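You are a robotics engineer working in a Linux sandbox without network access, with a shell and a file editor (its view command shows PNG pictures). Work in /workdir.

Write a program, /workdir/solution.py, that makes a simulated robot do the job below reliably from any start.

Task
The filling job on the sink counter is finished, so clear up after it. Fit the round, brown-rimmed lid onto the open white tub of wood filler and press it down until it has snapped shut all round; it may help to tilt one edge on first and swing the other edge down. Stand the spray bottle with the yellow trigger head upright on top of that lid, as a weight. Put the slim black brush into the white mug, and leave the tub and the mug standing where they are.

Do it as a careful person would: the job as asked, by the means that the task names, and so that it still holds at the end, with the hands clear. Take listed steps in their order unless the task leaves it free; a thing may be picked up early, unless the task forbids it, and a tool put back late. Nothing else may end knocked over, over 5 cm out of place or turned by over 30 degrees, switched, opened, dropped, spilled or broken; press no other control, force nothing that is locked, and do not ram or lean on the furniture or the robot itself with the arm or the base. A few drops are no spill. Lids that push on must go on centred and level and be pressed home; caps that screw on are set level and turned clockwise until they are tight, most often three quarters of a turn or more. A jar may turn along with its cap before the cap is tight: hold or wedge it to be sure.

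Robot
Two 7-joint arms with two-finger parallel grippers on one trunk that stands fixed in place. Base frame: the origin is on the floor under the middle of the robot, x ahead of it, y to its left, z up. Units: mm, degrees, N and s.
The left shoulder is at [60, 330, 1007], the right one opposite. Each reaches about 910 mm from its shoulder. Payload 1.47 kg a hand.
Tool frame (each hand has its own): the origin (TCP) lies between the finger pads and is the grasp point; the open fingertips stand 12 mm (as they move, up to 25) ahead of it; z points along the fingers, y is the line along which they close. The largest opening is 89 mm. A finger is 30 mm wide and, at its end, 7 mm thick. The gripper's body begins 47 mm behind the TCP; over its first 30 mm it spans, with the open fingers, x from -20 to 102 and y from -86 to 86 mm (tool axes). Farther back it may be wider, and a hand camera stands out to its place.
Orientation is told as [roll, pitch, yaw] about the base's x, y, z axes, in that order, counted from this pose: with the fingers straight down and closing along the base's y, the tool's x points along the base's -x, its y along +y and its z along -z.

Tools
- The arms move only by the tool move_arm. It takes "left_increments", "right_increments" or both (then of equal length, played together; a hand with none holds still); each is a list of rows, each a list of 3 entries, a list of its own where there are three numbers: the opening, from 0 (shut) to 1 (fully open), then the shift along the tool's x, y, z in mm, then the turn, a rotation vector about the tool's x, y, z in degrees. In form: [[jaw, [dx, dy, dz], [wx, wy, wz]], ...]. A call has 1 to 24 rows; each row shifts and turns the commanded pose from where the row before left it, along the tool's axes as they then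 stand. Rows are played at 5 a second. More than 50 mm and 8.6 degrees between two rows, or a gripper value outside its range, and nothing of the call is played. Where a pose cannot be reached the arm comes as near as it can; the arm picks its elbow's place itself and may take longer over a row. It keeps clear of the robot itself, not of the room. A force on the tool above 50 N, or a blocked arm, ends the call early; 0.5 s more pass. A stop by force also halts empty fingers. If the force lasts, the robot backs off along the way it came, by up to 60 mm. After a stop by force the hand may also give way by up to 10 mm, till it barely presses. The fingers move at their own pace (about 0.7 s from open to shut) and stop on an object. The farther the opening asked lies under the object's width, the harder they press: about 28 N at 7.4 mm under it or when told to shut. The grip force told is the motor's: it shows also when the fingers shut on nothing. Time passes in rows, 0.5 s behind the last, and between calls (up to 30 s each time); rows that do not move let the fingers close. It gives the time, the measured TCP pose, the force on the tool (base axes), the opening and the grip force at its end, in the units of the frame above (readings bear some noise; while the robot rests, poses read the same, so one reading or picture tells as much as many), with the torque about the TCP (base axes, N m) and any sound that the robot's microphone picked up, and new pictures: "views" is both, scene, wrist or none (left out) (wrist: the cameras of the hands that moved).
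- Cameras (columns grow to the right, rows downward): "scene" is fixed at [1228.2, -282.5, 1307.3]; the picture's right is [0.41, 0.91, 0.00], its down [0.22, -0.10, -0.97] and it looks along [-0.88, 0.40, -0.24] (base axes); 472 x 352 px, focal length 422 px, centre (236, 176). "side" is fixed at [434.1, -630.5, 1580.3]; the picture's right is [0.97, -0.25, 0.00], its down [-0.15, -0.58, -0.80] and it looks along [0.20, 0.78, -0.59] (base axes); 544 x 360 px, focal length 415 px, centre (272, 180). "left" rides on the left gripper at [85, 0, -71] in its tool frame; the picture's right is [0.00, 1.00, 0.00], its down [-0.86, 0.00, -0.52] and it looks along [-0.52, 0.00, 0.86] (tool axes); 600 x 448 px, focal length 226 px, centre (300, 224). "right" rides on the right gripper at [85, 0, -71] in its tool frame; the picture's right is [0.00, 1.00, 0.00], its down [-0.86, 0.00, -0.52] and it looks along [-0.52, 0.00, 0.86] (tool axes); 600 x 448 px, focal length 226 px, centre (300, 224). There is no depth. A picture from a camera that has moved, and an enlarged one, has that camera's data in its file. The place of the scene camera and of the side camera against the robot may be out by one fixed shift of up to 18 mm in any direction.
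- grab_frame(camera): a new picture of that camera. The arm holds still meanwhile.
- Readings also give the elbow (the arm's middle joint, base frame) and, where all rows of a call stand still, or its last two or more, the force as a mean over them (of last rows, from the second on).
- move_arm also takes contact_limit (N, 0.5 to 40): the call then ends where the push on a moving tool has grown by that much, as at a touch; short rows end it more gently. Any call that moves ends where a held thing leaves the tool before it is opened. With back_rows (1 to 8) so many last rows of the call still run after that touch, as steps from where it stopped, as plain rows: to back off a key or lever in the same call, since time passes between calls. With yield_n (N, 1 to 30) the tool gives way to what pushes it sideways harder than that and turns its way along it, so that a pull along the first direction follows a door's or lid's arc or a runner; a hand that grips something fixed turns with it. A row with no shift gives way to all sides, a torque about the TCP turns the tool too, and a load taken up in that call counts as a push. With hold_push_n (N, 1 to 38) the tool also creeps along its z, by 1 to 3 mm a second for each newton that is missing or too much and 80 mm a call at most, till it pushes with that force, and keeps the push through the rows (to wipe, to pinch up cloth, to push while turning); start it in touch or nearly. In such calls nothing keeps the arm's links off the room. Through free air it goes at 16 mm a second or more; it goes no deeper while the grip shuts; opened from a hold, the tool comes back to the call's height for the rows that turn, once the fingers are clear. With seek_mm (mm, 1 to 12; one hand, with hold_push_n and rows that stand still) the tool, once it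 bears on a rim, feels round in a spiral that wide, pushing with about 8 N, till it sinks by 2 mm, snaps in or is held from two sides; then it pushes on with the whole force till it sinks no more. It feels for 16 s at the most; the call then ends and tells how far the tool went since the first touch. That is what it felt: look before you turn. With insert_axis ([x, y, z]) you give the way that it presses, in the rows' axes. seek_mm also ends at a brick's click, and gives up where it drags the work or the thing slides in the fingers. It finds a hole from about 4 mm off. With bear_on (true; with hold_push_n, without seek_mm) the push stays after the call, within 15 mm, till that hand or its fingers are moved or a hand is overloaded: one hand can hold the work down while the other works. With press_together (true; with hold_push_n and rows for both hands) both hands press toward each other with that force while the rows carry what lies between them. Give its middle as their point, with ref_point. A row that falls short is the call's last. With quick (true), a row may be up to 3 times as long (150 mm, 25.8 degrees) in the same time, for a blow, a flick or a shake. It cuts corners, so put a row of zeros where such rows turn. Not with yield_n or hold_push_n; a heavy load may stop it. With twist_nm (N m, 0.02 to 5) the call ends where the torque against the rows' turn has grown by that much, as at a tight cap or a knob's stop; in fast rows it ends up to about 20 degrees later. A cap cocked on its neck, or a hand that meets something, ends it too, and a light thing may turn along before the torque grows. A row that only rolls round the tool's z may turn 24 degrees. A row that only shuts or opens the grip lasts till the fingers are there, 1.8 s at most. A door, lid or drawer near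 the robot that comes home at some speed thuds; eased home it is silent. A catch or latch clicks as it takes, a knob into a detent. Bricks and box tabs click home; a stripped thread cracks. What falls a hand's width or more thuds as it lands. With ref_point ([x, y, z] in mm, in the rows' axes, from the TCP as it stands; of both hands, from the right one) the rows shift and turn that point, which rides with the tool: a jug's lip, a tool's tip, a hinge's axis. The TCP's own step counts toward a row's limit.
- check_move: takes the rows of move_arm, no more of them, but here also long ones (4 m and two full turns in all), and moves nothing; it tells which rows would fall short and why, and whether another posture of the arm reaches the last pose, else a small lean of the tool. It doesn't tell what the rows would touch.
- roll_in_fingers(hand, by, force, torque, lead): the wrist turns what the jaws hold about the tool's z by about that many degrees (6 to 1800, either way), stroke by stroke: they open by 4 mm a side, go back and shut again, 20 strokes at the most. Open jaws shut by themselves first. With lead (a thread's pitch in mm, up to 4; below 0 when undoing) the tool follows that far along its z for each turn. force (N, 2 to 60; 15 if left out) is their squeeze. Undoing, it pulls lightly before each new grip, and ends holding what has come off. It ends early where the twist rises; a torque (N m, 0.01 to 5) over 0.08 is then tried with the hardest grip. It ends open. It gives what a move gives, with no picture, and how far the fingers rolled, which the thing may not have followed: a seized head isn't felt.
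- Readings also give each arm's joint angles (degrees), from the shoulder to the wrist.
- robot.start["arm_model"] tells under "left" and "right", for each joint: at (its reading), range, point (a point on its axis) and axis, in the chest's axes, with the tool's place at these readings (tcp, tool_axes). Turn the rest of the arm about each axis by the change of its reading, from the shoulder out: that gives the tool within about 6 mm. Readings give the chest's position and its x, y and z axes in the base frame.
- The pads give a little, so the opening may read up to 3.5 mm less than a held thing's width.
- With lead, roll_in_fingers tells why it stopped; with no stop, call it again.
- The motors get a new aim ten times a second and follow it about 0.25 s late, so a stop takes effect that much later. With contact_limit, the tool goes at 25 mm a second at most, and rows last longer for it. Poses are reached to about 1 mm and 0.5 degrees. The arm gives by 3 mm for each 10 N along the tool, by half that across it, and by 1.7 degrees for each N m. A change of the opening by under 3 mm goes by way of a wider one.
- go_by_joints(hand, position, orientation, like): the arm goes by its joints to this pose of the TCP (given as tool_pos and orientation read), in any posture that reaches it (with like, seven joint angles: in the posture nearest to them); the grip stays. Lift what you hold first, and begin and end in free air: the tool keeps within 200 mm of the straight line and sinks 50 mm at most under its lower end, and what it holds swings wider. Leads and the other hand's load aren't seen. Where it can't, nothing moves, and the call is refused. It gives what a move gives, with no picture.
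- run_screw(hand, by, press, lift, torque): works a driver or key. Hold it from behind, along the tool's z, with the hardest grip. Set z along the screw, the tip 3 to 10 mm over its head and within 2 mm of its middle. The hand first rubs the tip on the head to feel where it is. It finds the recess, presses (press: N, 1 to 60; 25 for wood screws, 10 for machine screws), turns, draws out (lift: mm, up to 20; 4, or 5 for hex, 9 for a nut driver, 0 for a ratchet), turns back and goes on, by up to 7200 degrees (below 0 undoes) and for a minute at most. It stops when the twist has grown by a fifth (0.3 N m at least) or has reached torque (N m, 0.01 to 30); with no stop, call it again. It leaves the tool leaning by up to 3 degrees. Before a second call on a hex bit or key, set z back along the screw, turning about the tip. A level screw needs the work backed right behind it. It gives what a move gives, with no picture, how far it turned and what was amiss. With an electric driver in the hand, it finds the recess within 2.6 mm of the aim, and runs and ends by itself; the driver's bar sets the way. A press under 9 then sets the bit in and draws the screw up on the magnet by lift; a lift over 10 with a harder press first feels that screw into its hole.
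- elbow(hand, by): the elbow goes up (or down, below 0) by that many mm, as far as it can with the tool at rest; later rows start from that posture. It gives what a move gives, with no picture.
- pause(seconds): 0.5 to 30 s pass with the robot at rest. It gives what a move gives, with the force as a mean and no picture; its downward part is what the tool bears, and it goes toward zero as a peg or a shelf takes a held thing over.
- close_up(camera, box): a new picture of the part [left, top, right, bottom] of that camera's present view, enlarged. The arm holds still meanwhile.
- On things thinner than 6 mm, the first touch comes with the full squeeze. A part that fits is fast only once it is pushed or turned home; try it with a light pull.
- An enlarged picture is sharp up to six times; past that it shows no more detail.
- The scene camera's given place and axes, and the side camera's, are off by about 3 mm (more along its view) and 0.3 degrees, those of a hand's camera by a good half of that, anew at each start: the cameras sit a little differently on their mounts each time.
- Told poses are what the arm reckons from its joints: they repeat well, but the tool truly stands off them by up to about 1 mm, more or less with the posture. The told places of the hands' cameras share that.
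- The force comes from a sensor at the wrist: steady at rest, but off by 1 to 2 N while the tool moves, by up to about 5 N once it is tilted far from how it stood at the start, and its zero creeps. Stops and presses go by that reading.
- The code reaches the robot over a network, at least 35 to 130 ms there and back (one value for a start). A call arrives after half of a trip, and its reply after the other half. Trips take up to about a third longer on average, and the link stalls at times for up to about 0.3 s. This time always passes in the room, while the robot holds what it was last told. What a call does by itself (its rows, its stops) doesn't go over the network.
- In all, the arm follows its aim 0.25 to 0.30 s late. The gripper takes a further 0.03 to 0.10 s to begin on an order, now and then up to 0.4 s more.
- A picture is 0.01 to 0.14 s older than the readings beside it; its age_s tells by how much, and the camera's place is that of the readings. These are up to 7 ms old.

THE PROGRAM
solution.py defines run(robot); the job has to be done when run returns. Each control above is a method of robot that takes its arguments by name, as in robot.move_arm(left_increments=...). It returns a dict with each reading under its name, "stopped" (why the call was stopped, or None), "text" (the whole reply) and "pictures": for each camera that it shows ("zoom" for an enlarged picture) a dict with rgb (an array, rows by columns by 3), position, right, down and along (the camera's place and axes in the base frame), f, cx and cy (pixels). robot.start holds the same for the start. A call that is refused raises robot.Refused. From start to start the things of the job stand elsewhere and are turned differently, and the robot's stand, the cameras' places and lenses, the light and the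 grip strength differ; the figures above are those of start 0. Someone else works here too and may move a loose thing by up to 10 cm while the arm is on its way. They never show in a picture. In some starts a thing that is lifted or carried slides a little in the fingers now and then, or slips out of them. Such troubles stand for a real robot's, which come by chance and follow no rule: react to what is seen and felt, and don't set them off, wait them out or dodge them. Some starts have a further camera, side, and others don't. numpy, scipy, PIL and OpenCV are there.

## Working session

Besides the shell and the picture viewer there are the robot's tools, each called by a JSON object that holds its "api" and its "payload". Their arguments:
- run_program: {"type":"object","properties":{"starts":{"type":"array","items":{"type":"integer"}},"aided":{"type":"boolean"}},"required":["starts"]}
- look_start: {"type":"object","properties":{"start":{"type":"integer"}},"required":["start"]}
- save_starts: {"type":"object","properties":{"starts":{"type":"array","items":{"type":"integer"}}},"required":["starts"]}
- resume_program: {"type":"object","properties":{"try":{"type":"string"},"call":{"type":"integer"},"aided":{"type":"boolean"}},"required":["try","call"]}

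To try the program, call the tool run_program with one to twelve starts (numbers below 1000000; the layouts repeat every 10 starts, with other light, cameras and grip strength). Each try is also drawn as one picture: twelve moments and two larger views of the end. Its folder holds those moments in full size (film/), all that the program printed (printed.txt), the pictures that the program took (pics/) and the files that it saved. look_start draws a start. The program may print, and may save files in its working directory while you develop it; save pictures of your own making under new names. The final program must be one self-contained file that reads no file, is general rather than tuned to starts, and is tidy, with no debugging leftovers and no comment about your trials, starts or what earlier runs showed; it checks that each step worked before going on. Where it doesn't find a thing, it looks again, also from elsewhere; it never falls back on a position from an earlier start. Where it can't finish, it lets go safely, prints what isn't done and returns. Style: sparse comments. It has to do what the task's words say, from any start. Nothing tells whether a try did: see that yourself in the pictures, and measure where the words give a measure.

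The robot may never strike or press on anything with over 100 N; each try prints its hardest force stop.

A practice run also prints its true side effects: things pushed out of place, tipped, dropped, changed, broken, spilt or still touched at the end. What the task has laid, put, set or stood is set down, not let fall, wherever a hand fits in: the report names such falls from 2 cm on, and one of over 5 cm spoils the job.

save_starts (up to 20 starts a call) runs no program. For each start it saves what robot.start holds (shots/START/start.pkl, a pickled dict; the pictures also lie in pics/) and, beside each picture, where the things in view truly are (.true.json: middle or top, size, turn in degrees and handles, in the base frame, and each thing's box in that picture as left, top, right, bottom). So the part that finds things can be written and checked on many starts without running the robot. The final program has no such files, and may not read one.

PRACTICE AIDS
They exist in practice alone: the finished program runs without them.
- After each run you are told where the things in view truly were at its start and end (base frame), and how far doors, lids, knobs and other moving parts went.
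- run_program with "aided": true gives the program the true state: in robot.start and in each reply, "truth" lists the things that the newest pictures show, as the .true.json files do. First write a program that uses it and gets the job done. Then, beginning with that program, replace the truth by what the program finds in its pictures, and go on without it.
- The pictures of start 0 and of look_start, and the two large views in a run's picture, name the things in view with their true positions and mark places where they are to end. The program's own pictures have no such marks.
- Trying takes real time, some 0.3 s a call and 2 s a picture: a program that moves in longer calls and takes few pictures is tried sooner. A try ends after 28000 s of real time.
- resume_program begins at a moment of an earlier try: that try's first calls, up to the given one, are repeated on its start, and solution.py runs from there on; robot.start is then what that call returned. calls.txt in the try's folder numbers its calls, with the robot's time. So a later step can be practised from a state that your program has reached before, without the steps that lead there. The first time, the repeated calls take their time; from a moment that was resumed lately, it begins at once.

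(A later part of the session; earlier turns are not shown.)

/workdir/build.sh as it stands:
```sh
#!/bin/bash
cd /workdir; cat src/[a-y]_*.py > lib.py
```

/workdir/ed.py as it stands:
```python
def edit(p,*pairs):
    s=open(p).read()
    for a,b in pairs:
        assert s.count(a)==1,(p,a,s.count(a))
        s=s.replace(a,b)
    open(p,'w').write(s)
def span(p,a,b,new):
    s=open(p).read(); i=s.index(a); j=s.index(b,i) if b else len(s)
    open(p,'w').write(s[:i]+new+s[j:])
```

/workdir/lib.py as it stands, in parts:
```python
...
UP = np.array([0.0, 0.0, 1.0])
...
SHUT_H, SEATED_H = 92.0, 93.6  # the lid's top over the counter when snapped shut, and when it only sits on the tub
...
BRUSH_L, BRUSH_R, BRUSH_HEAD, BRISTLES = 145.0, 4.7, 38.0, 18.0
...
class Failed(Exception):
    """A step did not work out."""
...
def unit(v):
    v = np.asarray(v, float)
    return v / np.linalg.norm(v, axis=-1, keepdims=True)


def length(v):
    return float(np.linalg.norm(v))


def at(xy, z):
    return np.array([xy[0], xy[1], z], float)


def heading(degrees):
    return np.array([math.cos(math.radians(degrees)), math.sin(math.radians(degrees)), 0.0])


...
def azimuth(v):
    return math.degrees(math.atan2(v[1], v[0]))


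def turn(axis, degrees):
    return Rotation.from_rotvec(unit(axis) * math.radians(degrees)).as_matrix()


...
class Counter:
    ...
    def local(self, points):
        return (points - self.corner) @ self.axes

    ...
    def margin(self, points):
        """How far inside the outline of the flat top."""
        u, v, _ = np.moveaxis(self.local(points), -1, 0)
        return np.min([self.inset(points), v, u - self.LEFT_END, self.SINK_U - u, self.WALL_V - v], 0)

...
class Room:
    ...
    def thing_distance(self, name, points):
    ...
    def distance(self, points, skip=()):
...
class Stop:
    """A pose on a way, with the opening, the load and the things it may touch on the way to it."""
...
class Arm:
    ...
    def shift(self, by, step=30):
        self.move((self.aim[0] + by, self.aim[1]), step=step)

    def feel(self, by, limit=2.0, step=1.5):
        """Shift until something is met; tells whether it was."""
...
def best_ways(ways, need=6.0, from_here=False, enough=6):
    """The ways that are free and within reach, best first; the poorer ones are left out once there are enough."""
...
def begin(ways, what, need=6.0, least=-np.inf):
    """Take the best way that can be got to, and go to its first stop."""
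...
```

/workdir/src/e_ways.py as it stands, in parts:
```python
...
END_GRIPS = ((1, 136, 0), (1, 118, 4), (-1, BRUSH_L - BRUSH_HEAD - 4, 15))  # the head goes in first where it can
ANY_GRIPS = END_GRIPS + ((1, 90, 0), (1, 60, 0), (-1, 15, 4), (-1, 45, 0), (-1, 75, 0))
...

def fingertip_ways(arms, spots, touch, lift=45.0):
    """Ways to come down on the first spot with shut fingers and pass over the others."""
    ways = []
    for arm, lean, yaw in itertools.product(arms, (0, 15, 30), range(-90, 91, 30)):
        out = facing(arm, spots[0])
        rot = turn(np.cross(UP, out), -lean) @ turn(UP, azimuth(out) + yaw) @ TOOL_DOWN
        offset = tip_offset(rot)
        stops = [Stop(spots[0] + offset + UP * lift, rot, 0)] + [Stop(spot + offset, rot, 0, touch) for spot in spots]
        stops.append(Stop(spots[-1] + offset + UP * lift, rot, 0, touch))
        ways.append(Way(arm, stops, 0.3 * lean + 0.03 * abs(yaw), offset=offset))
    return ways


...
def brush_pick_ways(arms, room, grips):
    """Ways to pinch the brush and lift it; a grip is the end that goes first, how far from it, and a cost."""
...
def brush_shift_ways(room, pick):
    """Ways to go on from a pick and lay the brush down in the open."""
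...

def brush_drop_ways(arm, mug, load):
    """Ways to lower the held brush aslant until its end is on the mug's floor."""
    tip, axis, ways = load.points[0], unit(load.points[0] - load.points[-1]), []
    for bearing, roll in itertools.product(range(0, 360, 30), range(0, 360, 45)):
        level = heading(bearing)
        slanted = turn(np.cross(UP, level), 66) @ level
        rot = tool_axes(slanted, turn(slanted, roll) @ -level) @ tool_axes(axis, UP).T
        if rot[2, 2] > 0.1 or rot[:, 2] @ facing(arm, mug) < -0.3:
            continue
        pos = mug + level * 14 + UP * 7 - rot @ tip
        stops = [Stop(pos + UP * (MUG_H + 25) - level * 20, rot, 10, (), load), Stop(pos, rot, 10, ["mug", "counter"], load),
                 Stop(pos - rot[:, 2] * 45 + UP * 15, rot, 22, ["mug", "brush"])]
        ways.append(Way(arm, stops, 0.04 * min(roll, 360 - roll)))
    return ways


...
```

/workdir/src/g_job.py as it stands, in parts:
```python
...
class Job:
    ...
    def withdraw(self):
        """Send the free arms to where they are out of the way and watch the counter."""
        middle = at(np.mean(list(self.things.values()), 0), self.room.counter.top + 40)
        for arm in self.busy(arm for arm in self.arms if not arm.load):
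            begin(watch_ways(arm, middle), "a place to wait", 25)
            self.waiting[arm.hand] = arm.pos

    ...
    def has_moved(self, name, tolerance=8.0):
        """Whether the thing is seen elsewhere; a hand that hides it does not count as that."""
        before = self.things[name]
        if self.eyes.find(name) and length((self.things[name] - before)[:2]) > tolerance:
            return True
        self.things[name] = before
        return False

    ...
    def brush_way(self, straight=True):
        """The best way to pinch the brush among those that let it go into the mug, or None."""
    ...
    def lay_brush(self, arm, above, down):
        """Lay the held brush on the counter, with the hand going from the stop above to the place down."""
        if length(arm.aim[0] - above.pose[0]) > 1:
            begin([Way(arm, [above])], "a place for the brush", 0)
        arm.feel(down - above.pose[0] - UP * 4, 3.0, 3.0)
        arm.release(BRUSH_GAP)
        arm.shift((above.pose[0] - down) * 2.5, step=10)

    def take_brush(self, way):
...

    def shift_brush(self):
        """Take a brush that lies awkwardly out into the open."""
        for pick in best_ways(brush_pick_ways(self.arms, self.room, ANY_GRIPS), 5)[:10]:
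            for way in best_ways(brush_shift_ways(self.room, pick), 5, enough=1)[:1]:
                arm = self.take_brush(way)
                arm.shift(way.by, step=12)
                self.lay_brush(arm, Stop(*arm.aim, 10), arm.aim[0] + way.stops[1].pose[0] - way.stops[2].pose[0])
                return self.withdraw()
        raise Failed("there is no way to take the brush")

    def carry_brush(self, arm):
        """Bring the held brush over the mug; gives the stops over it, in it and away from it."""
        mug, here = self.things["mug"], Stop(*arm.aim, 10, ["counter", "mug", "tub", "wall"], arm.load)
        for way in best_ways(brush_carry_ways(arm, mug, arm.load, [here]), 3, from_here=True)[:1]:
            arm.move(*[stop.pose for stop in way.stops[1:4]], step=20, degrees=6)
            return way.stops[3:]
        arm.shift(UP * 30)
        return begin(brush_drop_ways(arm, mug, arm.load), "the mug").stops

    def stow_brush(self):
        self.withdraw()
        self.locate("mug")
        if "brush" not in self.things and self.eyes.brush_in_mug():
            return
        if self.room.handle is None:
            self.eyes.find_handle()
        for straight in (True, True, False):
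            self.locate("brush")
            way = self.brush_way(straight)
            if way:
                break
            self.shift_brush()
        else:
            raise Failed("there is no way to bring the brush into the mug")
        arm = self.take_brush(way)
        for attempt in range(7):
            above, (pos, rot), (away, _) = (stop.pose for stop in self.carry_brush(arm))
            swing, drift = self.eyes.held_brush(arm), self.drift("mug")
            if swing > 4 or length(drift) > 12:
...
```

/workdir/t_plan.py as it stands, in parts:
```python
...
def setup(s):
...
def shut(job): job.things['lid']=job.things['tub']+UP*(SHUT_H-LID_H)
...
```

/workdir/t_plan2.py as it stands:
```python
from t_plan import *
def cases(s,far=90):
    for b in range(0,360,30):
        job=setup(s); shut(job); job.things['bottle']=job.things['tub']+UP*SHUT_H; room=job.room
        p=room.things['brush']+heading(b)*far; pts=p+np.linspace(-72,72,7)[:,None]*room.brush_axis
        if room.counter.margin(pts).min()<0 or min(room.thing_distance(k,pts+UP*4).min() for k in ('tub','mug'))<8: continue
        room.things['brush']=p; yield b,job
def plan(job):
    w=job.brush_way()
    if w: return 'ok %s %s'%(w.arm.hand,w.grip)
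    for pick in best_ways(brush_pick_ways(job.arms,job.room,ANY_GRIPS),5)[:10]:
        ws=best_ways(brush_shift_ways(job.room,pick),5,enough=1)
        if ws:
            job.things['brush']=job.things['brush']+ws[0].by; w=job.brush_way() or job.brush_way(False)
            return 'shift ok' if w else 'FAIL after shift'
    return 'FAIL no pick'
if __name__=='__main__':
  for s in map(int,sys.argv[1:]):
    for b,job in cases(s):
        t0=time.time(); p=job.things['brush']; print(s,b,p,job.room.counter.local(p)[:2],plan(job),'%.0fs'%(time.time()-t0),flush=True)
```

```bash
cd /workdir && python - <<'E'
from ed import *
edit('src/e_ways.py',('def fingertip_ways(arms, spots, touch, lift=45.0):','def fingertip_ways(arms, spots, touch, leans=(0, 15, 30), lift=45.0):'),
('itertools.product(arms, (0, 15, 30), range(-90, 91, 30))','itertools.product(arms, leans, range(-90, 91, 30))'),
('def brush_drop_ways(','''def brush_pushes(room):
    """Pushes that keep the brush on the counter and off other things: the fingertips' spots, and how it would then lie."""
    middle, axis = room.things["brush"], unit(at(room.brush_axis, 0))
    across, gyration = np.cross(UP, axis), BRUSH_L ** 2 / 12
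    pushes = [(along, across * side) for along in (-55, 0, 55) for side in (1, -1)]
    for (along, way), far in itertools.product(pushes + [(BRUSH_L / 2, -axis), (-BRUSH_L / 2, axis)], (45, 85)):
        lever, spot = along * (way @ across), at(middle + axis * along, room.counter.top + 2)
        give = far / (lever ** 2 + gyration)
        after = middle + way * give * gyration, turn(UP, math.degrees(math.atan(give * lever))) @ axis
        points = after[0] + np.linspace(-0.5, 0.5, 7)[:, None] * after[1] * BRUSH_L
        if room.distance(points, ("brush", "counter")).min() > 12 and room.counter.margin(points).min() > 20:
            yield [spot - way * 26, spot + way * (far - 12)], after


def brush_drop_ways('''))
span('src/g_job.py','    def shift_brush(self):','    def carry_brush(','''    def shift_brush(self):
        """Take a brush that lies awkwardly out into the open."""
        for pick in best_ways(brush_pick_ways(self.arms, self.room, ANY_GRIPS), 5)[:10]:
            for way in best_ways(brush_shift_ways(self.room, pick), 5, enough=1)[:1]:
                arm = self.take_brush(way)
                arm.shift(way.by, step=12)
                self.lay_brush(arm, Stop(*arm.aim, 10), arm.aim[0] + way.stops[1].pose[0] - way.stops[2].pose[0])
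                return self.withdraw()
        self.push_brush()

    def push_way(self):
        """The way to push the brush after which it is easiest to pinch."""
        lying, rated = (self.things["brush"], self.room.brush_axis), []
        for spots, after in list(brush_pushes(self.room)):
            for way in best_ways(fingertip_ways(self.arms, spots, ["brush", "counter"], (0, 15, 30, 45)), 4, enough=1)[:1]:
                self.things["brush"], self.room.brush_axis = after
                picks = best_ways(brush_pick_ways(self.arms, self.room, END_GRIPS), 5, enough=1)
                self.things["brush"], self.room.brush_axis = lying
                nearest = min(length(after[0] - arm.chain.shoulder) for arm in self.arms)
                way.after = after  #dbg
                rated.append((0.3 * way.worth - 0.1 * nearest + (picks[0].worth if picks else -100), way))
        if not rated:
            raise Failed("there is no way to take the brush")
        return max(rated, key=lambda pair: pair[0])[1]

    def push_brush(self):
        """Push a brush that cannot be pinched where it lies over the counter."""
        way = begin([self.push_way()], "the brush", 4)
        arm, (above, first, last, _) = way.arm, (stop.pose[0] for stop in way.stops)
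        if not self.has_moved("brush"):
            arm.feel(first - UP * 6 - above)
            arm.shift(UP * 2)
            arm.feel(last - first, 8.0, 4.0)
            arm.shift(unit(first - last) * 10)
            arm.shift(UP * 45)
        self.withdraw()

''')
E
./build.sh; cat > t_plan3.py <<'E'
from t_plan2 import *
def plan(job):
    out=''
    for k in range(4):
        w=job.brush_way() or (k and job.brush_way(False))
        if w: return out+'ok %s %s'%(w.arm.hand,w.grip)
        for pick in best_ways(brush_pick_ways(job.arms,job.room,ANY_GRIPS),5)[:10]:
            ws=best_ways(brush_shift_ways(job.room,pick),5,enough=1)
            if ws: job.things['brush']=job.things['brush']+ws[0].by; out+='shift '; break
        else:
            try: w=job.push_way()
            except Failed: return out+'FAIL'
            out+='push(%s lean %.0f by %s turn %.0f) '%(w.arm.hand,math.degrees(math.acos(-w.stops[0].pose[1][2,2])),(w.after[0]-job.things['brush'])[:2],math.degrees(math.acos(min(1,w.after[1]@job.room.brush_axis))))
            job.things['brush'],job.room.brush_axis=w.after
    return out+'FAIL'
if __name__=='__main__':
  rng=np.random.default_rng(int(sys.argv[1]))
  if sys.argv[1]=='0':
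   for s,bb in ((0,30),(0,270),(2,0)):
    for b,job in cases(s):
        if b==bb: t0=time.time(); print(s,b,plan(job),'%.0fs'%(time.time()-t0),flush=True)
  for k in range(int(sys.argv[2])):
    s=int(rng.integers(10)); job=setup(s); shut(job); job.things['bottle']=job.things['tub']+UP*SHUT_H; room=job.room
    while True:
        p=at(room.things['mug']+heading(rng.uniform(0,360))*rng.uniform(60,190),950); ax=heading(rng.uniform(0,360)); pts=p+np.linspace(-72,72,7)[:,None]*ax
        if room.counter.margin(pts).min()>6 and min(room.thing_distance(k,pts+UP*4).min() for k in ('tub','mug'))>6: break
    room.things['brush'],room.brush_axis=p,ax; t0=time.time()
    print(s,room.counter.local(p)[:2],round(azimuth(ax)-room.counter.degrees),'mug',room.counter.local(room.things['mug'])[:2],plan(job),'%.0fs'%(time.time()-t0),flush=True)
E
export OMP_NUM_THREADS=1; (timeout 560 python t_plan3.py 0 25 > o1.txt & timeout 560 python t_plan3.py 1 35 > o2.txt; wait); cat o1.txt o2.txt
```

```text
0 30 FAIL 4s
0 270 push(left lean 45 by [-46. -71.] turn 0) ok right (-1, 103.0, 45, 0, 1) 10s
2 0 FAIL 4s
8 [-85. 513.] 51 mug [-33. 473.] ok right (1, 136, 30, 0, -1) 3s
6 [-146.  468.] 38 mug [ 43. 479.] ok right (1, 136, 15, 0, -1) 2s
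3 [-151.  436.] 127 mug [ 23. 455.] ok left (1, 136, 0, 0, 1) 2s
6 [-102.  404.] 128 mug [ 43. 479.] ok left (-1, 103.0, 15, 0, -1) 13s
7 [-158.  469.] 78 mug [-73. 485.] ok left (1, 136, 15, 0, 1) 2s
0 [-157.  434.] 43 mug [-24. 478.] ok right (1, 136, 15, 0, -1) 2s
6 [-93. 398.] 224 mug [ 43. 479.] ok left (-1, 103.0, 15, 0, 1) 20s
9 [-102.  347.] 194 mug [-11. 481.] ok left (-1, 103.0, 30, 0, -1) 18s
2 [-125.  328.] -113 mug [-54. 477.] ok left (-1, 103.0, 15, 0, 1) 5s
7 [-133.  362.] -9 mug [-73. 485.] ok left (1, 136, 15, 0, -1) 2s
9 [-185.  446.] 61 mug [-11. 481.] ok left (1, 136, 15, 0, 1) 2s
1 [  9. 469.] 96 mug [-82. 477.] FAIL 3s
1 [-39. 408.] 188 mug [-82. 477.] FAIL 4s
6 [-67. 368.] 109 mug [ 43. 479.] ok left (-1, 103.0, 30, 6, -1) 14s
6 [-129.  457.] 215 mug [ 43. 479.] ok left (-1, 103.0, 15, 0, -1) 26s
3 [-157.  512.] -34 mug [ 23. 455.] ok left (-1, 103.0, 0, -6, -1) 2s
1 [-196.  486.] -120 mug [-82. 477.] ok left (-1, 103.0, 30, 0, 1) 6s
4 [-90. 345.] 134 mug [-28. 466.] ok right (-1, 103.0, 30, 0, 1) 6s
2 [-111.  320.] -123 mug [-54. 477.] ok left (-1, 103.0, 30, 0, 1) 24s
9 [-136.  427.] 91 mug [-11. 481.] ok right (1, 136, 15, 0, -1) 3s
3 [-152.  505.] 117 mug [ 23. 455.] ok left (1, 136, 15, 0, 1) 17s
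7 [-114.  437.] 104 mug [-73. 485.] ok right (1, 136, 15, -6, 1) 3s
6 [-144.  456.] 18 mug [ 43. 479.] ok left (1, 136, 15, 0, -1) 2s
8 [-56. 391.] 36 mug [-33. 473.] ok right (1, 136, 15, 0, -1) 6s
9 [-109.  429.] 129 mug [-11. 481.] ok left (1, 136, 0, -6, 1) 4s
4 [-98. 355.] 100 mug [-28. 466.] ok right (1, 136, 30, 0, -1) 3s
5 [-113.  363.] 31 mug [ 31. 483.] ok right (1, 136, 15, 0, -1) 2s
0 [-72. 395.] 103 mug [-24. 478.] shift ok left (1, 136, 15, 0, 1) 5s
7 [-74. 324.] -94 mug [-73. 485.] ok right (-1, 103.0, 60, 0, 1) 3s
7 [-92. 393.] -12 mug [-73. 485.] ok left (1, 136, 30, 0, -1) 3s
9 [-39. 546.] -7 mug [-11. 481.] FAIL 3s
6 [-87. 439.] 54 mug [ 43. 479.] ok left (1, 136, 15, 0, 1) 4s
8 [-134.  472.] -66 mug [-33. 473.] ok left (1, 118, 0, 6, 1) 2s
7 [-144.  464.] -87 mug [-73. 485.] ok left (-1, 103.0, 45, 0, 1) 3s
1 [-237.  471.] -79 mug [-82. 477.] ok left (-1, 103.0, 15, 0, 1) 2s
1 [-210.  504.] 116 mug [-82. 477.] ok left (1, 118, 0, 0, -1) 2s
4 [-26. 558.] 183 mug [-28. 466.] FAIL 3s
3 [-73. 407.] 85 mug [ 23. 455.] ok left (1, 118, 0, -6, 1) 2s
0 [-149.  529.] 35 mug [-24. 478.] ok left (1, 136, 30, 0, -1) 15s
8 [-93. 393.] 188 mug [-33. 473.] ok left (-1, 103.0, 15, 0, -1) 9s
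7 [-183.  481.] -133 mug [-73. 485.] ok left (-1, 103.0, 15, 0, -1) 10s
0 [-160.  351.] 148 mug [-24. 478.] ok left (1, 136, 0, 0, 1) 2s
0 [-43. 314.] -88 mug [-24. 478.] push(left lean 45 by [-31. -33.] turn 0) ok right (-1, 103.0, 45, 0, 1) 9s
4 [-115.  381.] 136 mug [-28. 466.] ok right (-1, 103.0, 30, 0, 1) 2s
3 [-54. 564.] 185 mug [ 23. 455.] FAIL 2s
6 [-105.  387.] 159 mug [ 43. 479.] ok left (-1, 103.0, 30, 0, -1) 32s
7 [-243.  524.] 196 mug [-73. 485.] shift ok left (1, 118, 0, 0, 1) 5s
6 [-39. 398.] -108 mug [ 43. 479.] FAIL 5s
0 [-26. 385.] 189 mug [-24. 478.] ok left (-1, 103.0, 30, 0, -1) 3s
8 [-82. 316.] 141 mug [-33. 473.] ok right (-1, 103.0, 30, 0, -1) 22s
9 [-114.  402.] 122 mug [-11. 481.] ok left (1, 118, 0, -6, 1) 3s
4 [-203.  434.] -84 mug [-28. 466.] ok right (1, 136, 0, 0, 1) 2s
7 [-148.  521.] 220 mug [-73. 485.] ok left (-1, 103.0, 45, 0, 1) 3s
7 [-74. 361.] 59 mug [-73. 485.] ok left (1, 136, 30, 0, 1) 3s
3 [-31. 564.] 184 mug [ 23. 455.] FAIL 3s
2 [-106.  529.] 217 mug [-54. 477.] ok left (-1, 103.0, 45, -6, 1) 3s
6 [-54. 460.] -22 mug [ 43. 479.] ok left (1, 118, 15, 0, 1) 6s
4 [-124.  451.] 71 mug [-28. 466.] ok right (1, 136, 15, 0, 1) 3s
4 [-45. 536.] 166 mug [-28. 466.] FAIL 3s
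7 [-32. 376.] 195 mug [-73. 485.] FAIL 4s
```

```bash
cd /workdir && ls && wc -l src/*.py solution.py && cat final.sh build.sh && cat t_plan3.py
```

```text
__pycache__
arg.json
build.sh
calls.py
deveyes.py
devlib.py
devlog.py
devres.py
devres2.py
devworld.py
dset.py
ed.py
fallback_040.py
final.sh
lib.py
mont.py
noside.txt
o1.txt
o2.txt
pics
roommap.py
runs
shots
showlook.py
sl.py
sl2.py
sol_dev.py
solution.py
src
src_bak1
src_bak2
src_bak3
src_bak4
start0
summ.py
t_abs.py
t_askew.py
t_brush.py
t_cal.py
t_counter.py
t_dbg.py
t_det.py
t_glance.py
t_handle.py
t_held.py
t_held2.py
t_inmug.py
t_inmug2.py
t_mem.py
t_mug.py
t_over.py
t_pick.py
t_pinch.py
t_plan.py
t_plan2.py
t_plan3.py
t_sum.py
t_surv.py
t_sweep.py
t_swing.py
t_swing2.py
t_top.py
t_ways.py
t_x.py
tools_truth.py
vis.py
   197 src/a_geom.py
    92 src/b_room.py
   304 src/c_vision.py
    82 src/c_zcounter.py
   291 src/d_motion.py
   222 src/e_ways.py
   272 src/f_eyes.py
   539 src/g_job.py
    17 src/h_run.py
  1961 solution.py
  3977 total
#!/bin/bash
cd /workdir; ./build.sh; grep -v '#dbg' lib.py > solution.py
python - <<'P'
import ast,re,collections
s=open('/workdir/solution.py').read(); t=ast.parse(s)
words=collections.Counter(re.findall(r'[A-Za-z_]\w*',s))
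for n in ast.walk(t):
    if isinstance(n,(ast.FunctionDef,ast.ClassDef)) and words[n.name]<2 and n.name!='run': print('unused',n.name)
    if isinstance(n,ast.Name) and isinstance(n.ctx,ast.Store) and words[n.id]<2: print('unused',n.id)
    if isinstance(n,ast.Attribute) and isinstance(n.ctx,ast.Store) and words[n.attr]<2: print('unused attr',n.attr)
    if isinstance(n,ast.FunctionDef):
        st={m.id for m in ast.walk(n) if isinstance(m,ast.Name) and isinstance(m.ctx,ast.Store)}|{a.arg for a in n.args.args}
        ld={m.id for m in ast.walk(n) if isinstance(m,ast.Name) and isinstance(m.ctx,ast.Load)}
        for v in st-ld-{'_','self'}: print('unused local',n.name,v)
print(len(s.splitlines()),'lines; longest',max(map(len,s.splitlines())),'; >125:',sum(len(l)>125 for l in s.splitlines()))
P
#!/bin/bash
cd /workdir; cat src/[a-y]_*.py > lib.py
from t_plan2 import *
def plan(job):
    out=''
    for k in range(4):
        w=job.brush_way() or (k and job.brush_way(False))
        if w: return out+'ok %s %s'%(w.arm.hand,w.grip)
        for pick in best_ways(brush_pick_ways(job.arms,job.room,ANY_GRIPS),5)[:10]:
            ws=best_ways(brush_shift_ways(job.room,pick),5,enough=1)
            if ws: job.things['brush']=job.things['brush']+ws[0].by; out+='shift '; break
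        else:
            try: w=job.push_way()
            except Failed: return out+'FAIL'
            out+='push(%s lean %.0f by %s turn %.0f) '%(w.arm.hand,math.degrees(math.acos(-w.stops[0].pose[1][2,2])),(w.after[0]-job.things['brush'])[:2],math.degrees(math.acos(min(1,w.after[1]@job.room.brush_axis))))
            job.things['brush'],job.room.brush_axis=w.after
    return out+'FAIL'
if __name__=='__main__':
  rng=np.random.default_rng(int(sys.argv[1]))
  if sys.argv[1]=='0':
   for s,bb in ((0,30),(0,270),(2,0)):
    for b,job in cases(s):
        if b==bb: t0=time.time(); print(s,b,plan(job),'%.0fs'%(time.time()-t0),flush=True)
  for k in range(int(sys.argv[2])):
    s=int(rng.integers(10)); job=setup(s); shut(job); job.things['bottle']=job.things['tub']+UP*SHUT_H; room=job.room
    while True:
        p=at(room.things['mug']+heading(rng.uniform(0,360))*rng.uniform(60,190),950); ax=heading(rng.uniform(0,360)); pts=p+np.linspace(-72,72,7)[:,None]*ax
        if room.counter.margin(pts).min()>6 and min(room.thing_distance(k,pts+UP*4).min() for k in ('tub','mug'))>6: break
    room.things['brush'],room.brush_axis=p,ax; t0=time.time()
    print(s,room.counter.local(p)[:2],round(azimuth(ax)-room.counter.degrees),'mug',room.counter.local(room.things['mug'])[:2],plan(job),'%.0fs'%(time.time()-t0),flush=True)
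```

```bash
cd /workdir && cat src/e_ways.py
```

```text
# ---------------------------------------------------------------- ways to do the steps

LID_INSET = 18.0  # how far the lid's middle stays on the counter while its rim overhangs
PINCH = np.array([0.0, 0.0, LID_R + 25 - 20])  # the lid's middle in the hand that pinches its rim
CARRY, HOVER = 120.0, 55.0  # the lid's height over the tub on the way there, and while the two are lined up
HOOKED = 12.0  # the lid's tilt on the tub when the fingers let go
STEEPEST = 42.0  # the most that the lid may droop in the fingers and still be hooked on
NECK_H, NECK_WIDTH, NECK_AHEAD = 184.0, 49.0, 10.0
BOTTLE_GAP = 85.0  # the carried bottle's height over the lid; it may slide this far before its head catches
CENTRED = 16.0  # the bottle's foot is wholly on the lid within this of its middle
BRUSH_GAP = 26.0
END_GRIPS = ((1, 136, 0), (1, 118, 4), (-1, BRUSH_L - BRUSH_HEAD - 4, 15))  # the head goes in first where it can
ANY_GRIPS = END_GRIPS + ((1, 90, 0), (1, 60, 0), (-1, 15, 4), (-1, 45, 0), (-1, 75, 0))


def facing(arm, point):
    """The level direction from the arm's shoulder to the point."""
    return unit(at(point - arm.chain.shoulder, 0))


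def tip_offset(rot, opening=0.0):
    """From a spot on a level surface to the TCP, when the fingertips stand on it."""
    reach = tip_reach(opening)
    corners = np.array([[x, y * (opening / 2 + 7), reach] for x in (-15, 15) for y in (-1, 1)]) @ rot.T
    return -corners[corners[:, 2] < corners[:, 2].min() + 2].mean(0) * [1, 1, 0] - UP * corners[:, 2].min()


def camera_pose(eye, target, roll=0.0):
    """The tool pose that puts its camera at eye, with the target in the free part of the picture."""
    along = unit(target - eye)
    right = turn(along, roll) @ unit(np.cross(UP, along))
    along = turn(right, -12) @ along
    rot = np.array([right, np.cross(along, right), along]).T @ CAMERA_AXES
    rot = Rotation.from_matrix(rot).as_matrix()
    return eye - rot @ CAMERA_PLACE, rot


def fingertip_ways(arms, spots, touch, leans=(0, 15, 30), lift=45.0):
    """Ways to come down on the first spot with shut fingers and pass over the others."""
    ways = []
    for arm, lean, yaw in itertools.product(arms, leans, range(-90, 91, 30)):
        out = facing(arm, spots[0])
        rot = turn(np.cross(UP, out), -lean) @ turn(UP, azimuth(out) + yaw) @ TOOL_DOWN
        offset = tip_offset(rot)
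        stops = [Stop(spots[0] + offset + UP * lift, rot, 0)] + [Stop(spot + offset, rot, 0, touch) for spot in spots]
        stops.append(Stop(spots[-1] + offset + UP * lift, rot, 0, touch))
        ways.append(Way(arm, stops, 0.3 * lean + 0.03 * abs(yaw), offset=offset))
    return ways


def hooked_pose(tub, rot, middle, droop, tilt, over, high):
    """The hand's pose with the lid tilted and its far edge at the tub's far rim.

    middle is where the lid's middle would be in the tool frame without its droop about the pinched rim.
    """
    ahead, across = rot[:, 2], np.cross(UP, rot[:, 2])
    rim = tub + ahead * (TUB_R + over) + UP * (TUB_H + high) - turn(across, tilt) @ ahead * (TUB_R + LID_R)
    tipped = turn(across, max(tilt - droop, 0))
    return rim - tipped @ (rot @ middle - ahead * LID_R), tipped @ rot


def lid_ways(arms, room, lid):
    """Ways to pinch the overhanging rim of a lid at this place, roll it over if it is upturned, and hook it on the tub."""
    counter, tub, ways = room.counter, room.things["tub"], []
    rolls = ((90, 180), (-90, 180)) if room.upturned else ((0,),)
    for arm, side, slant, swing, roll in itertools.product(arms, (-1, 1), range(-28, 29, 7), (0, -25, 25), rolls):
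        ahead = turn(UP, slant) @ counter.inward
        rot = tool_axes(ahead, np.cross(UP, ahead) * side)
        pos = lid + UP * (LID_H / 2 + 0.5) - rot @ PINCH
        load = Load("lid", np.vstack([ring(lid, LID_R), ring(lid + UP * LID_H, LID_R)]), (pos, rot))
        end = turn(UP, swing) @ turn(ahead, roll[-1]) @ rot
        above = hooked_pose(tub, end, PINCH, 0, 0, 0, CARRY)
        high = at(pos + counter.inward * 50, above[0][2])
        stops = [Stop(pos - ahead * 50, rot, 30, ["lid"]), Stop(pos, rot, 30, ["lid"]),
                 Stop(pos + UP * 25, rot, 10, ["counter"], load),
                 *[Stop(high, turn(ahead, angle) @ rot, 10, (), load) for angle in dict.fromkeys((0, *roll))],
                 Stop(*above, 10, (), load), Stop(*hooked_pose(tub, end, PINCH, 0, 20, 12, 0), 10, ["tub"], load),
                 Stop(*hooked_pose(tub, end, PINCH, 0, HOOKED, -55, 12), 17, ["tub", "lid"])]
        ways.append(Way(arm, stops, 0.15 * abs(slant) + 0.1 * abs(swing), back=(pos, turn(ahead, roll[-1]) @ rot)))
    return ways


def nudge_ways(arms, lid, out, far):
    """Ways to push the lid's rim so far in from the side out, with the flank of the shut fingers."""
    ways = []
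    for arm, lean, roll, side in itertools.product(arms, (0, 15, 30, 45), range(-30, 31, 15), (1, -1)):
        rot = turn(out, roll) @ turn(np.cross(UP, out), -lean) @ tool_axes(-UP, out * side)
        pos = lid + UP * 4 + out * (LID_R + lean / 15) + rot @ [15 * side, 0, -15]
        stops = [Stop(pos + out * 12 + UP * 45, rot, 0), Stop(pos + out * 12, rot, 0, ["lid", "tub"]),
                 Stop(pos - out * far, rot, 0, ["lid", "tub"])]
        ways.append(Way(arm, stops, 0.5 * lean + 0.1 * abs(roll)))
    return ways


def bottle_ways(arms, room, goal):
    """Ways to take the bottle by its neck, best with its head across the fingers, and stand it on the goal."""
    foot, ways = room.things["bottle"], []
    points = np.vstack([ring(foot + UP * h, BOTTLE_R, 8) for h in (0, 75, 150, 260)])
    aside = max(np.vstack([ring(np.zeros(3), 12), ring(np.zeros(3), 30)]), key=lambda by: min(
        room.distance(points + by + UP * 15, ("bottle", "counter")).min(), 20) - 0.05 * length(foot + by - goal) - 0.2 * length(by))
    for arm, slant, dip, swing in itertools.product(arms, range(-60, 61, 15), (0, 15), range(-60, 61, 20)):
        level = turn(UP, slant) @ facing(arm, foot)
        ahead = turn(np.cross(UP, level), dip) @ level
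        rot = tool_axes(ahead, UP)
        pos = foot + UP * NECK_H - ahead * NECK_AHEAD
        load = Load("bottle", points, (pos, rot))
        spin = turn(UP, azimuth(facing(arm, goal)) + swing - azimuth(level))
        end, high = goal + spin @ (pos - foot), max(goal[2] - foot[2], 0) + BOTTLE_GAP
        stops = [Stop(pos - level * 85, rot, 76), Stop(pos, rot, 76, ["bottle"]),
                 Stop(pos + UP * 15 + aside, rot, 48, ["counter", "wall", "lid", "tub", "mug", "brush"], load),
                 Stop(pos + UP * high + aside, rot, 48, (), load),
                 Stop(end + UP * BOTTLE_GAP, spin @ rot, 48, (), load), Stop(end, spin @ rot, 48, ["lid", "tub"], load),
                 Stop(end - spin @ level * 85, spin @ rot, 76, ["bottle"])]
        ways.append(Way(arm, stops, 0.1 * dip + 0.06 * angle_between(spin, np.eye(3)) + 25 * (level @ room.trigger) ** 4))
    return ways


def brush_grip(room, end, grip, lean, roll, side):
    """The pose that pinches the brush no farther than grip mm from the end that goes in first."""
    axis = room.brush_axis * end
    rot = turn(axis, roll) @ turn(np.cross(UP, axis), -lean) @ tool_axes(-UP, axis * side)
    spot = at(room.things["brush"] + axis * (BRUSH_L / 2 - grip + 10 * math.tan(math.radians(lean))), room.counter.top + 1)
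    corner = np.array([-15 * side, 0, tip_reach(BRUSH_GAP)])
    return spot + UP * (BRUSH_GAP / 2 + 7) * abs(rot[2, 1]) - rot @ corner, rot


def brush_load(room, end, pose):
    """The brush in the hand; its first point is the end that goes in first."""
    return Load("brush", room.things["brush"] + np.linspace(0.5, -0.5, 7)[:, None] * room.brush_axis * end * BRUSH_L, pose)


def brush_pick_ways(arms, room, grips):
    """Ways to pinch the brush and lift it; a grip is the end that goes first, how far from it, and a cost."""
    ways = []
    for arm, (end, grip, cost), lean, roll, side in itertools.product(arms, grips, range(0, 61, 15), (-6, 0, 6), (1, -1)):
        pos, rot = brush_grip(room, end, grip, lean, roll, side)
        load = brush_load(room, end, (pos, rot))
        back = unit(UP - rot[:, 2])
        stops = [Stop(pos + back * 55, rot, BRUSH_GAP), Stop(pos, rot, BRUSH_GAP, ["brush", "counter"]),
                 Stop(pos + back * 25, rot, 10, ["counter", "mug", "tub", "wall"], load)]
        cost += 0.15 * abs(lean - 15) + 2 * abs(roll)
        ways.append(Way(arm, stops, cost, grip=(end, grip, lean, roll, side), load=load))
    return ways


def brush_shift_ways(room, pick):
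    """Ways to go on from a pick and lay the brush down in the open."""
    (pos, rot), lifted, ways = pick.stops[1].pose, pick.stops[2].pose[0], []
    for far, bearing in itertools.product((50, 90, 130), range(0, 360, 30)):
        by = heading(bearing) * far
        points = pos + by + pick.load.points @ rot.T
        free = min(room.distance(points, ("brush", "counter")).min(), 2 * room.counter.margin(points).min(), 90)
        onward = room.thing_distance("tub", np.linspace(points.mean(0), room.things["mug"], 9)).min()
        stops = [Stop(lifted + by, rot, 10, ["mug", "tub"], pick.load), Stop(pos + by, rot, 10, ["counter"], pick.load)]
        if free > 30:
            ways.append(Way(pick.arm, pick.stops + stops, 0.05 * far - 0.5 * (free + min(onward, 60)), grip=pick.grip, by=by))
    return ways


def brush_pushes(room):
    """Pushes that keep the brush on the counter and off other things: the fingertips' spots, and how it would then lie."""
    middle, axis = room.things["brush"], unit(at(room.brush_axis, 0))
    across, gyration = np.cross(UP, axis), BRUSH_L ** 2 / 12
    pushes = [(along, across * side) for along in (-55, 0, 55) for side in (1, -1)]
    for (along, way), far in itertools.product(pushes + [(BRUSH_L / 2, -axis), (-BRUSH_L / 2, axis)], (45, 85)):
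        lever, spot = along * (way @ across), at(middle + axis * along, room.counter.top + 2)
        give = far / (lever ** 2 + gyration)
        after = middle + way * give * gyration, turn(UP, math.degrees(math.atan(give * lever))) @ axis
        points = after[0] + np.linspace(-0.5, 0.5, 7)[:, None] * after[1] * BRUSH_L
        if room.distance(points, ("brush", "counter")).min() > 12 and room.counter.margin(points).min() > 20:
            yield [spot - way * 26, spot + way * (far - 12)], after


def brush_drop_ways(arm, mug, load):
    """Ways to lower the held brush aslant until its end is on the mug's floor."""
    tip, axis, ways = load.points[0], unit(load.points[0] - load.points[-1]), []
    for bearing, roll in itertools.product(range(0, 360, 30), range(0, 360, 45)):
        level = heading(bearing)
        slanted = turn(np.cross(UP, level), 66) @ level
        rot = tool_axes(slanted, turn(slanted, roll) @ -level) @ tool_axes(axis, UP).T
        if rot[2, 2] > 0.1 or rot[:, 2] @ facing(arm, mug) < -0.3:
            continue
        pos = mug + level * 14 + UP * 7 - rot @ tip
        stops = [Stop(pos + UP * (MUG_H + 25) - level * 20, rot, 10, (), load), Stop(pos, rot, 10, ["mug", "counter"], load),
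                 Stop(pos - rot[:, 2] * 45 + UP * 15, rot, 22, ["mug", "brush"])]
        ways.append(Way(arm, stops, 0.04 * min(roll, 360 - roll)))
    return ways


def brush_carry_ways(arm, mug, load, lead):
    """Ways to go on from the stops in lead straight to the mug, with the brush over the counter, and into it."""
    (pos, rot), tip, ways = lead[-1].pose, load.points[0], []
    away = at(pos + rot @ tip - mug, 0)
    beside = mug + away * min(1, 85 / length(away)) + UP * (MUG_H + 22)
    rise = Stop(pos + UP * max(0, mug[2] + (70 if length(away) > 90 else MUG_H + 10) - (pos + rot @ tip)[2]), rot, 10, ["mug"], load)
    for way in brush_drop_ways(arm, mug, load):
        turns = [rot] + [pose[1] for pose in between((pos, rot), (pos, way.stops[0].pose[1]), 1, 10)]
        for via in (turns[len(turns) // 2], turns[-1]):
            ways.append(Way(arm, lead + [rise, Stop(beside - via @ tip, via, 10, (), load)] + way.stops, way.cost + 0.8 * len(turns)))
    return ways


def watch_ways(arm, target, distances=(150, 220, 290), heights=(380, 450)):
    """Places near the arm's shoulder from which its camera sees the target, and above it between the open fingers."""
    out, ways = facing(arm, target), []
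    aside = np.cross(UP, out) * (1 if arm.hand == "left" else -1)
    for reach, wide, high in itertools.product(distances, (-140, -70, 0, 70), heights):
        eye = at(arm.chain.shoulder + out * reach + aside * wide, target[2] + high)
        ways.append(Way(arm, [Stop(*camera_pose(eye, target), MAX_OPENING)], -0.08 * wide + 0.02 * reach))
    return ways


def glance_ways(arm, bearing):
    """Ways to turn the hand about where it is, so that its camera looks down along the bearing."""
    eye, ways = arm.pos + arm.rot @ CAMERA_PLACE, []
    for short, roll, rise in itertools.product((0, 0.25, 0.5), (0, -20, 20), (0, 50)):
        place = at(eye, max(eye[2], arm.chain.shoulder[2] + 320 + rise))
        pose = camera_pose(place, place + heading(bearing * (1 - short)) - UP * 0.85, roll)
        ways.append(Way(arm, [Stop(arm.pos, arm.rot, arm.asked), Stop(*pose, arm.asked)], 60 * short + 0.3 * abs(roll)))
    return ways
```

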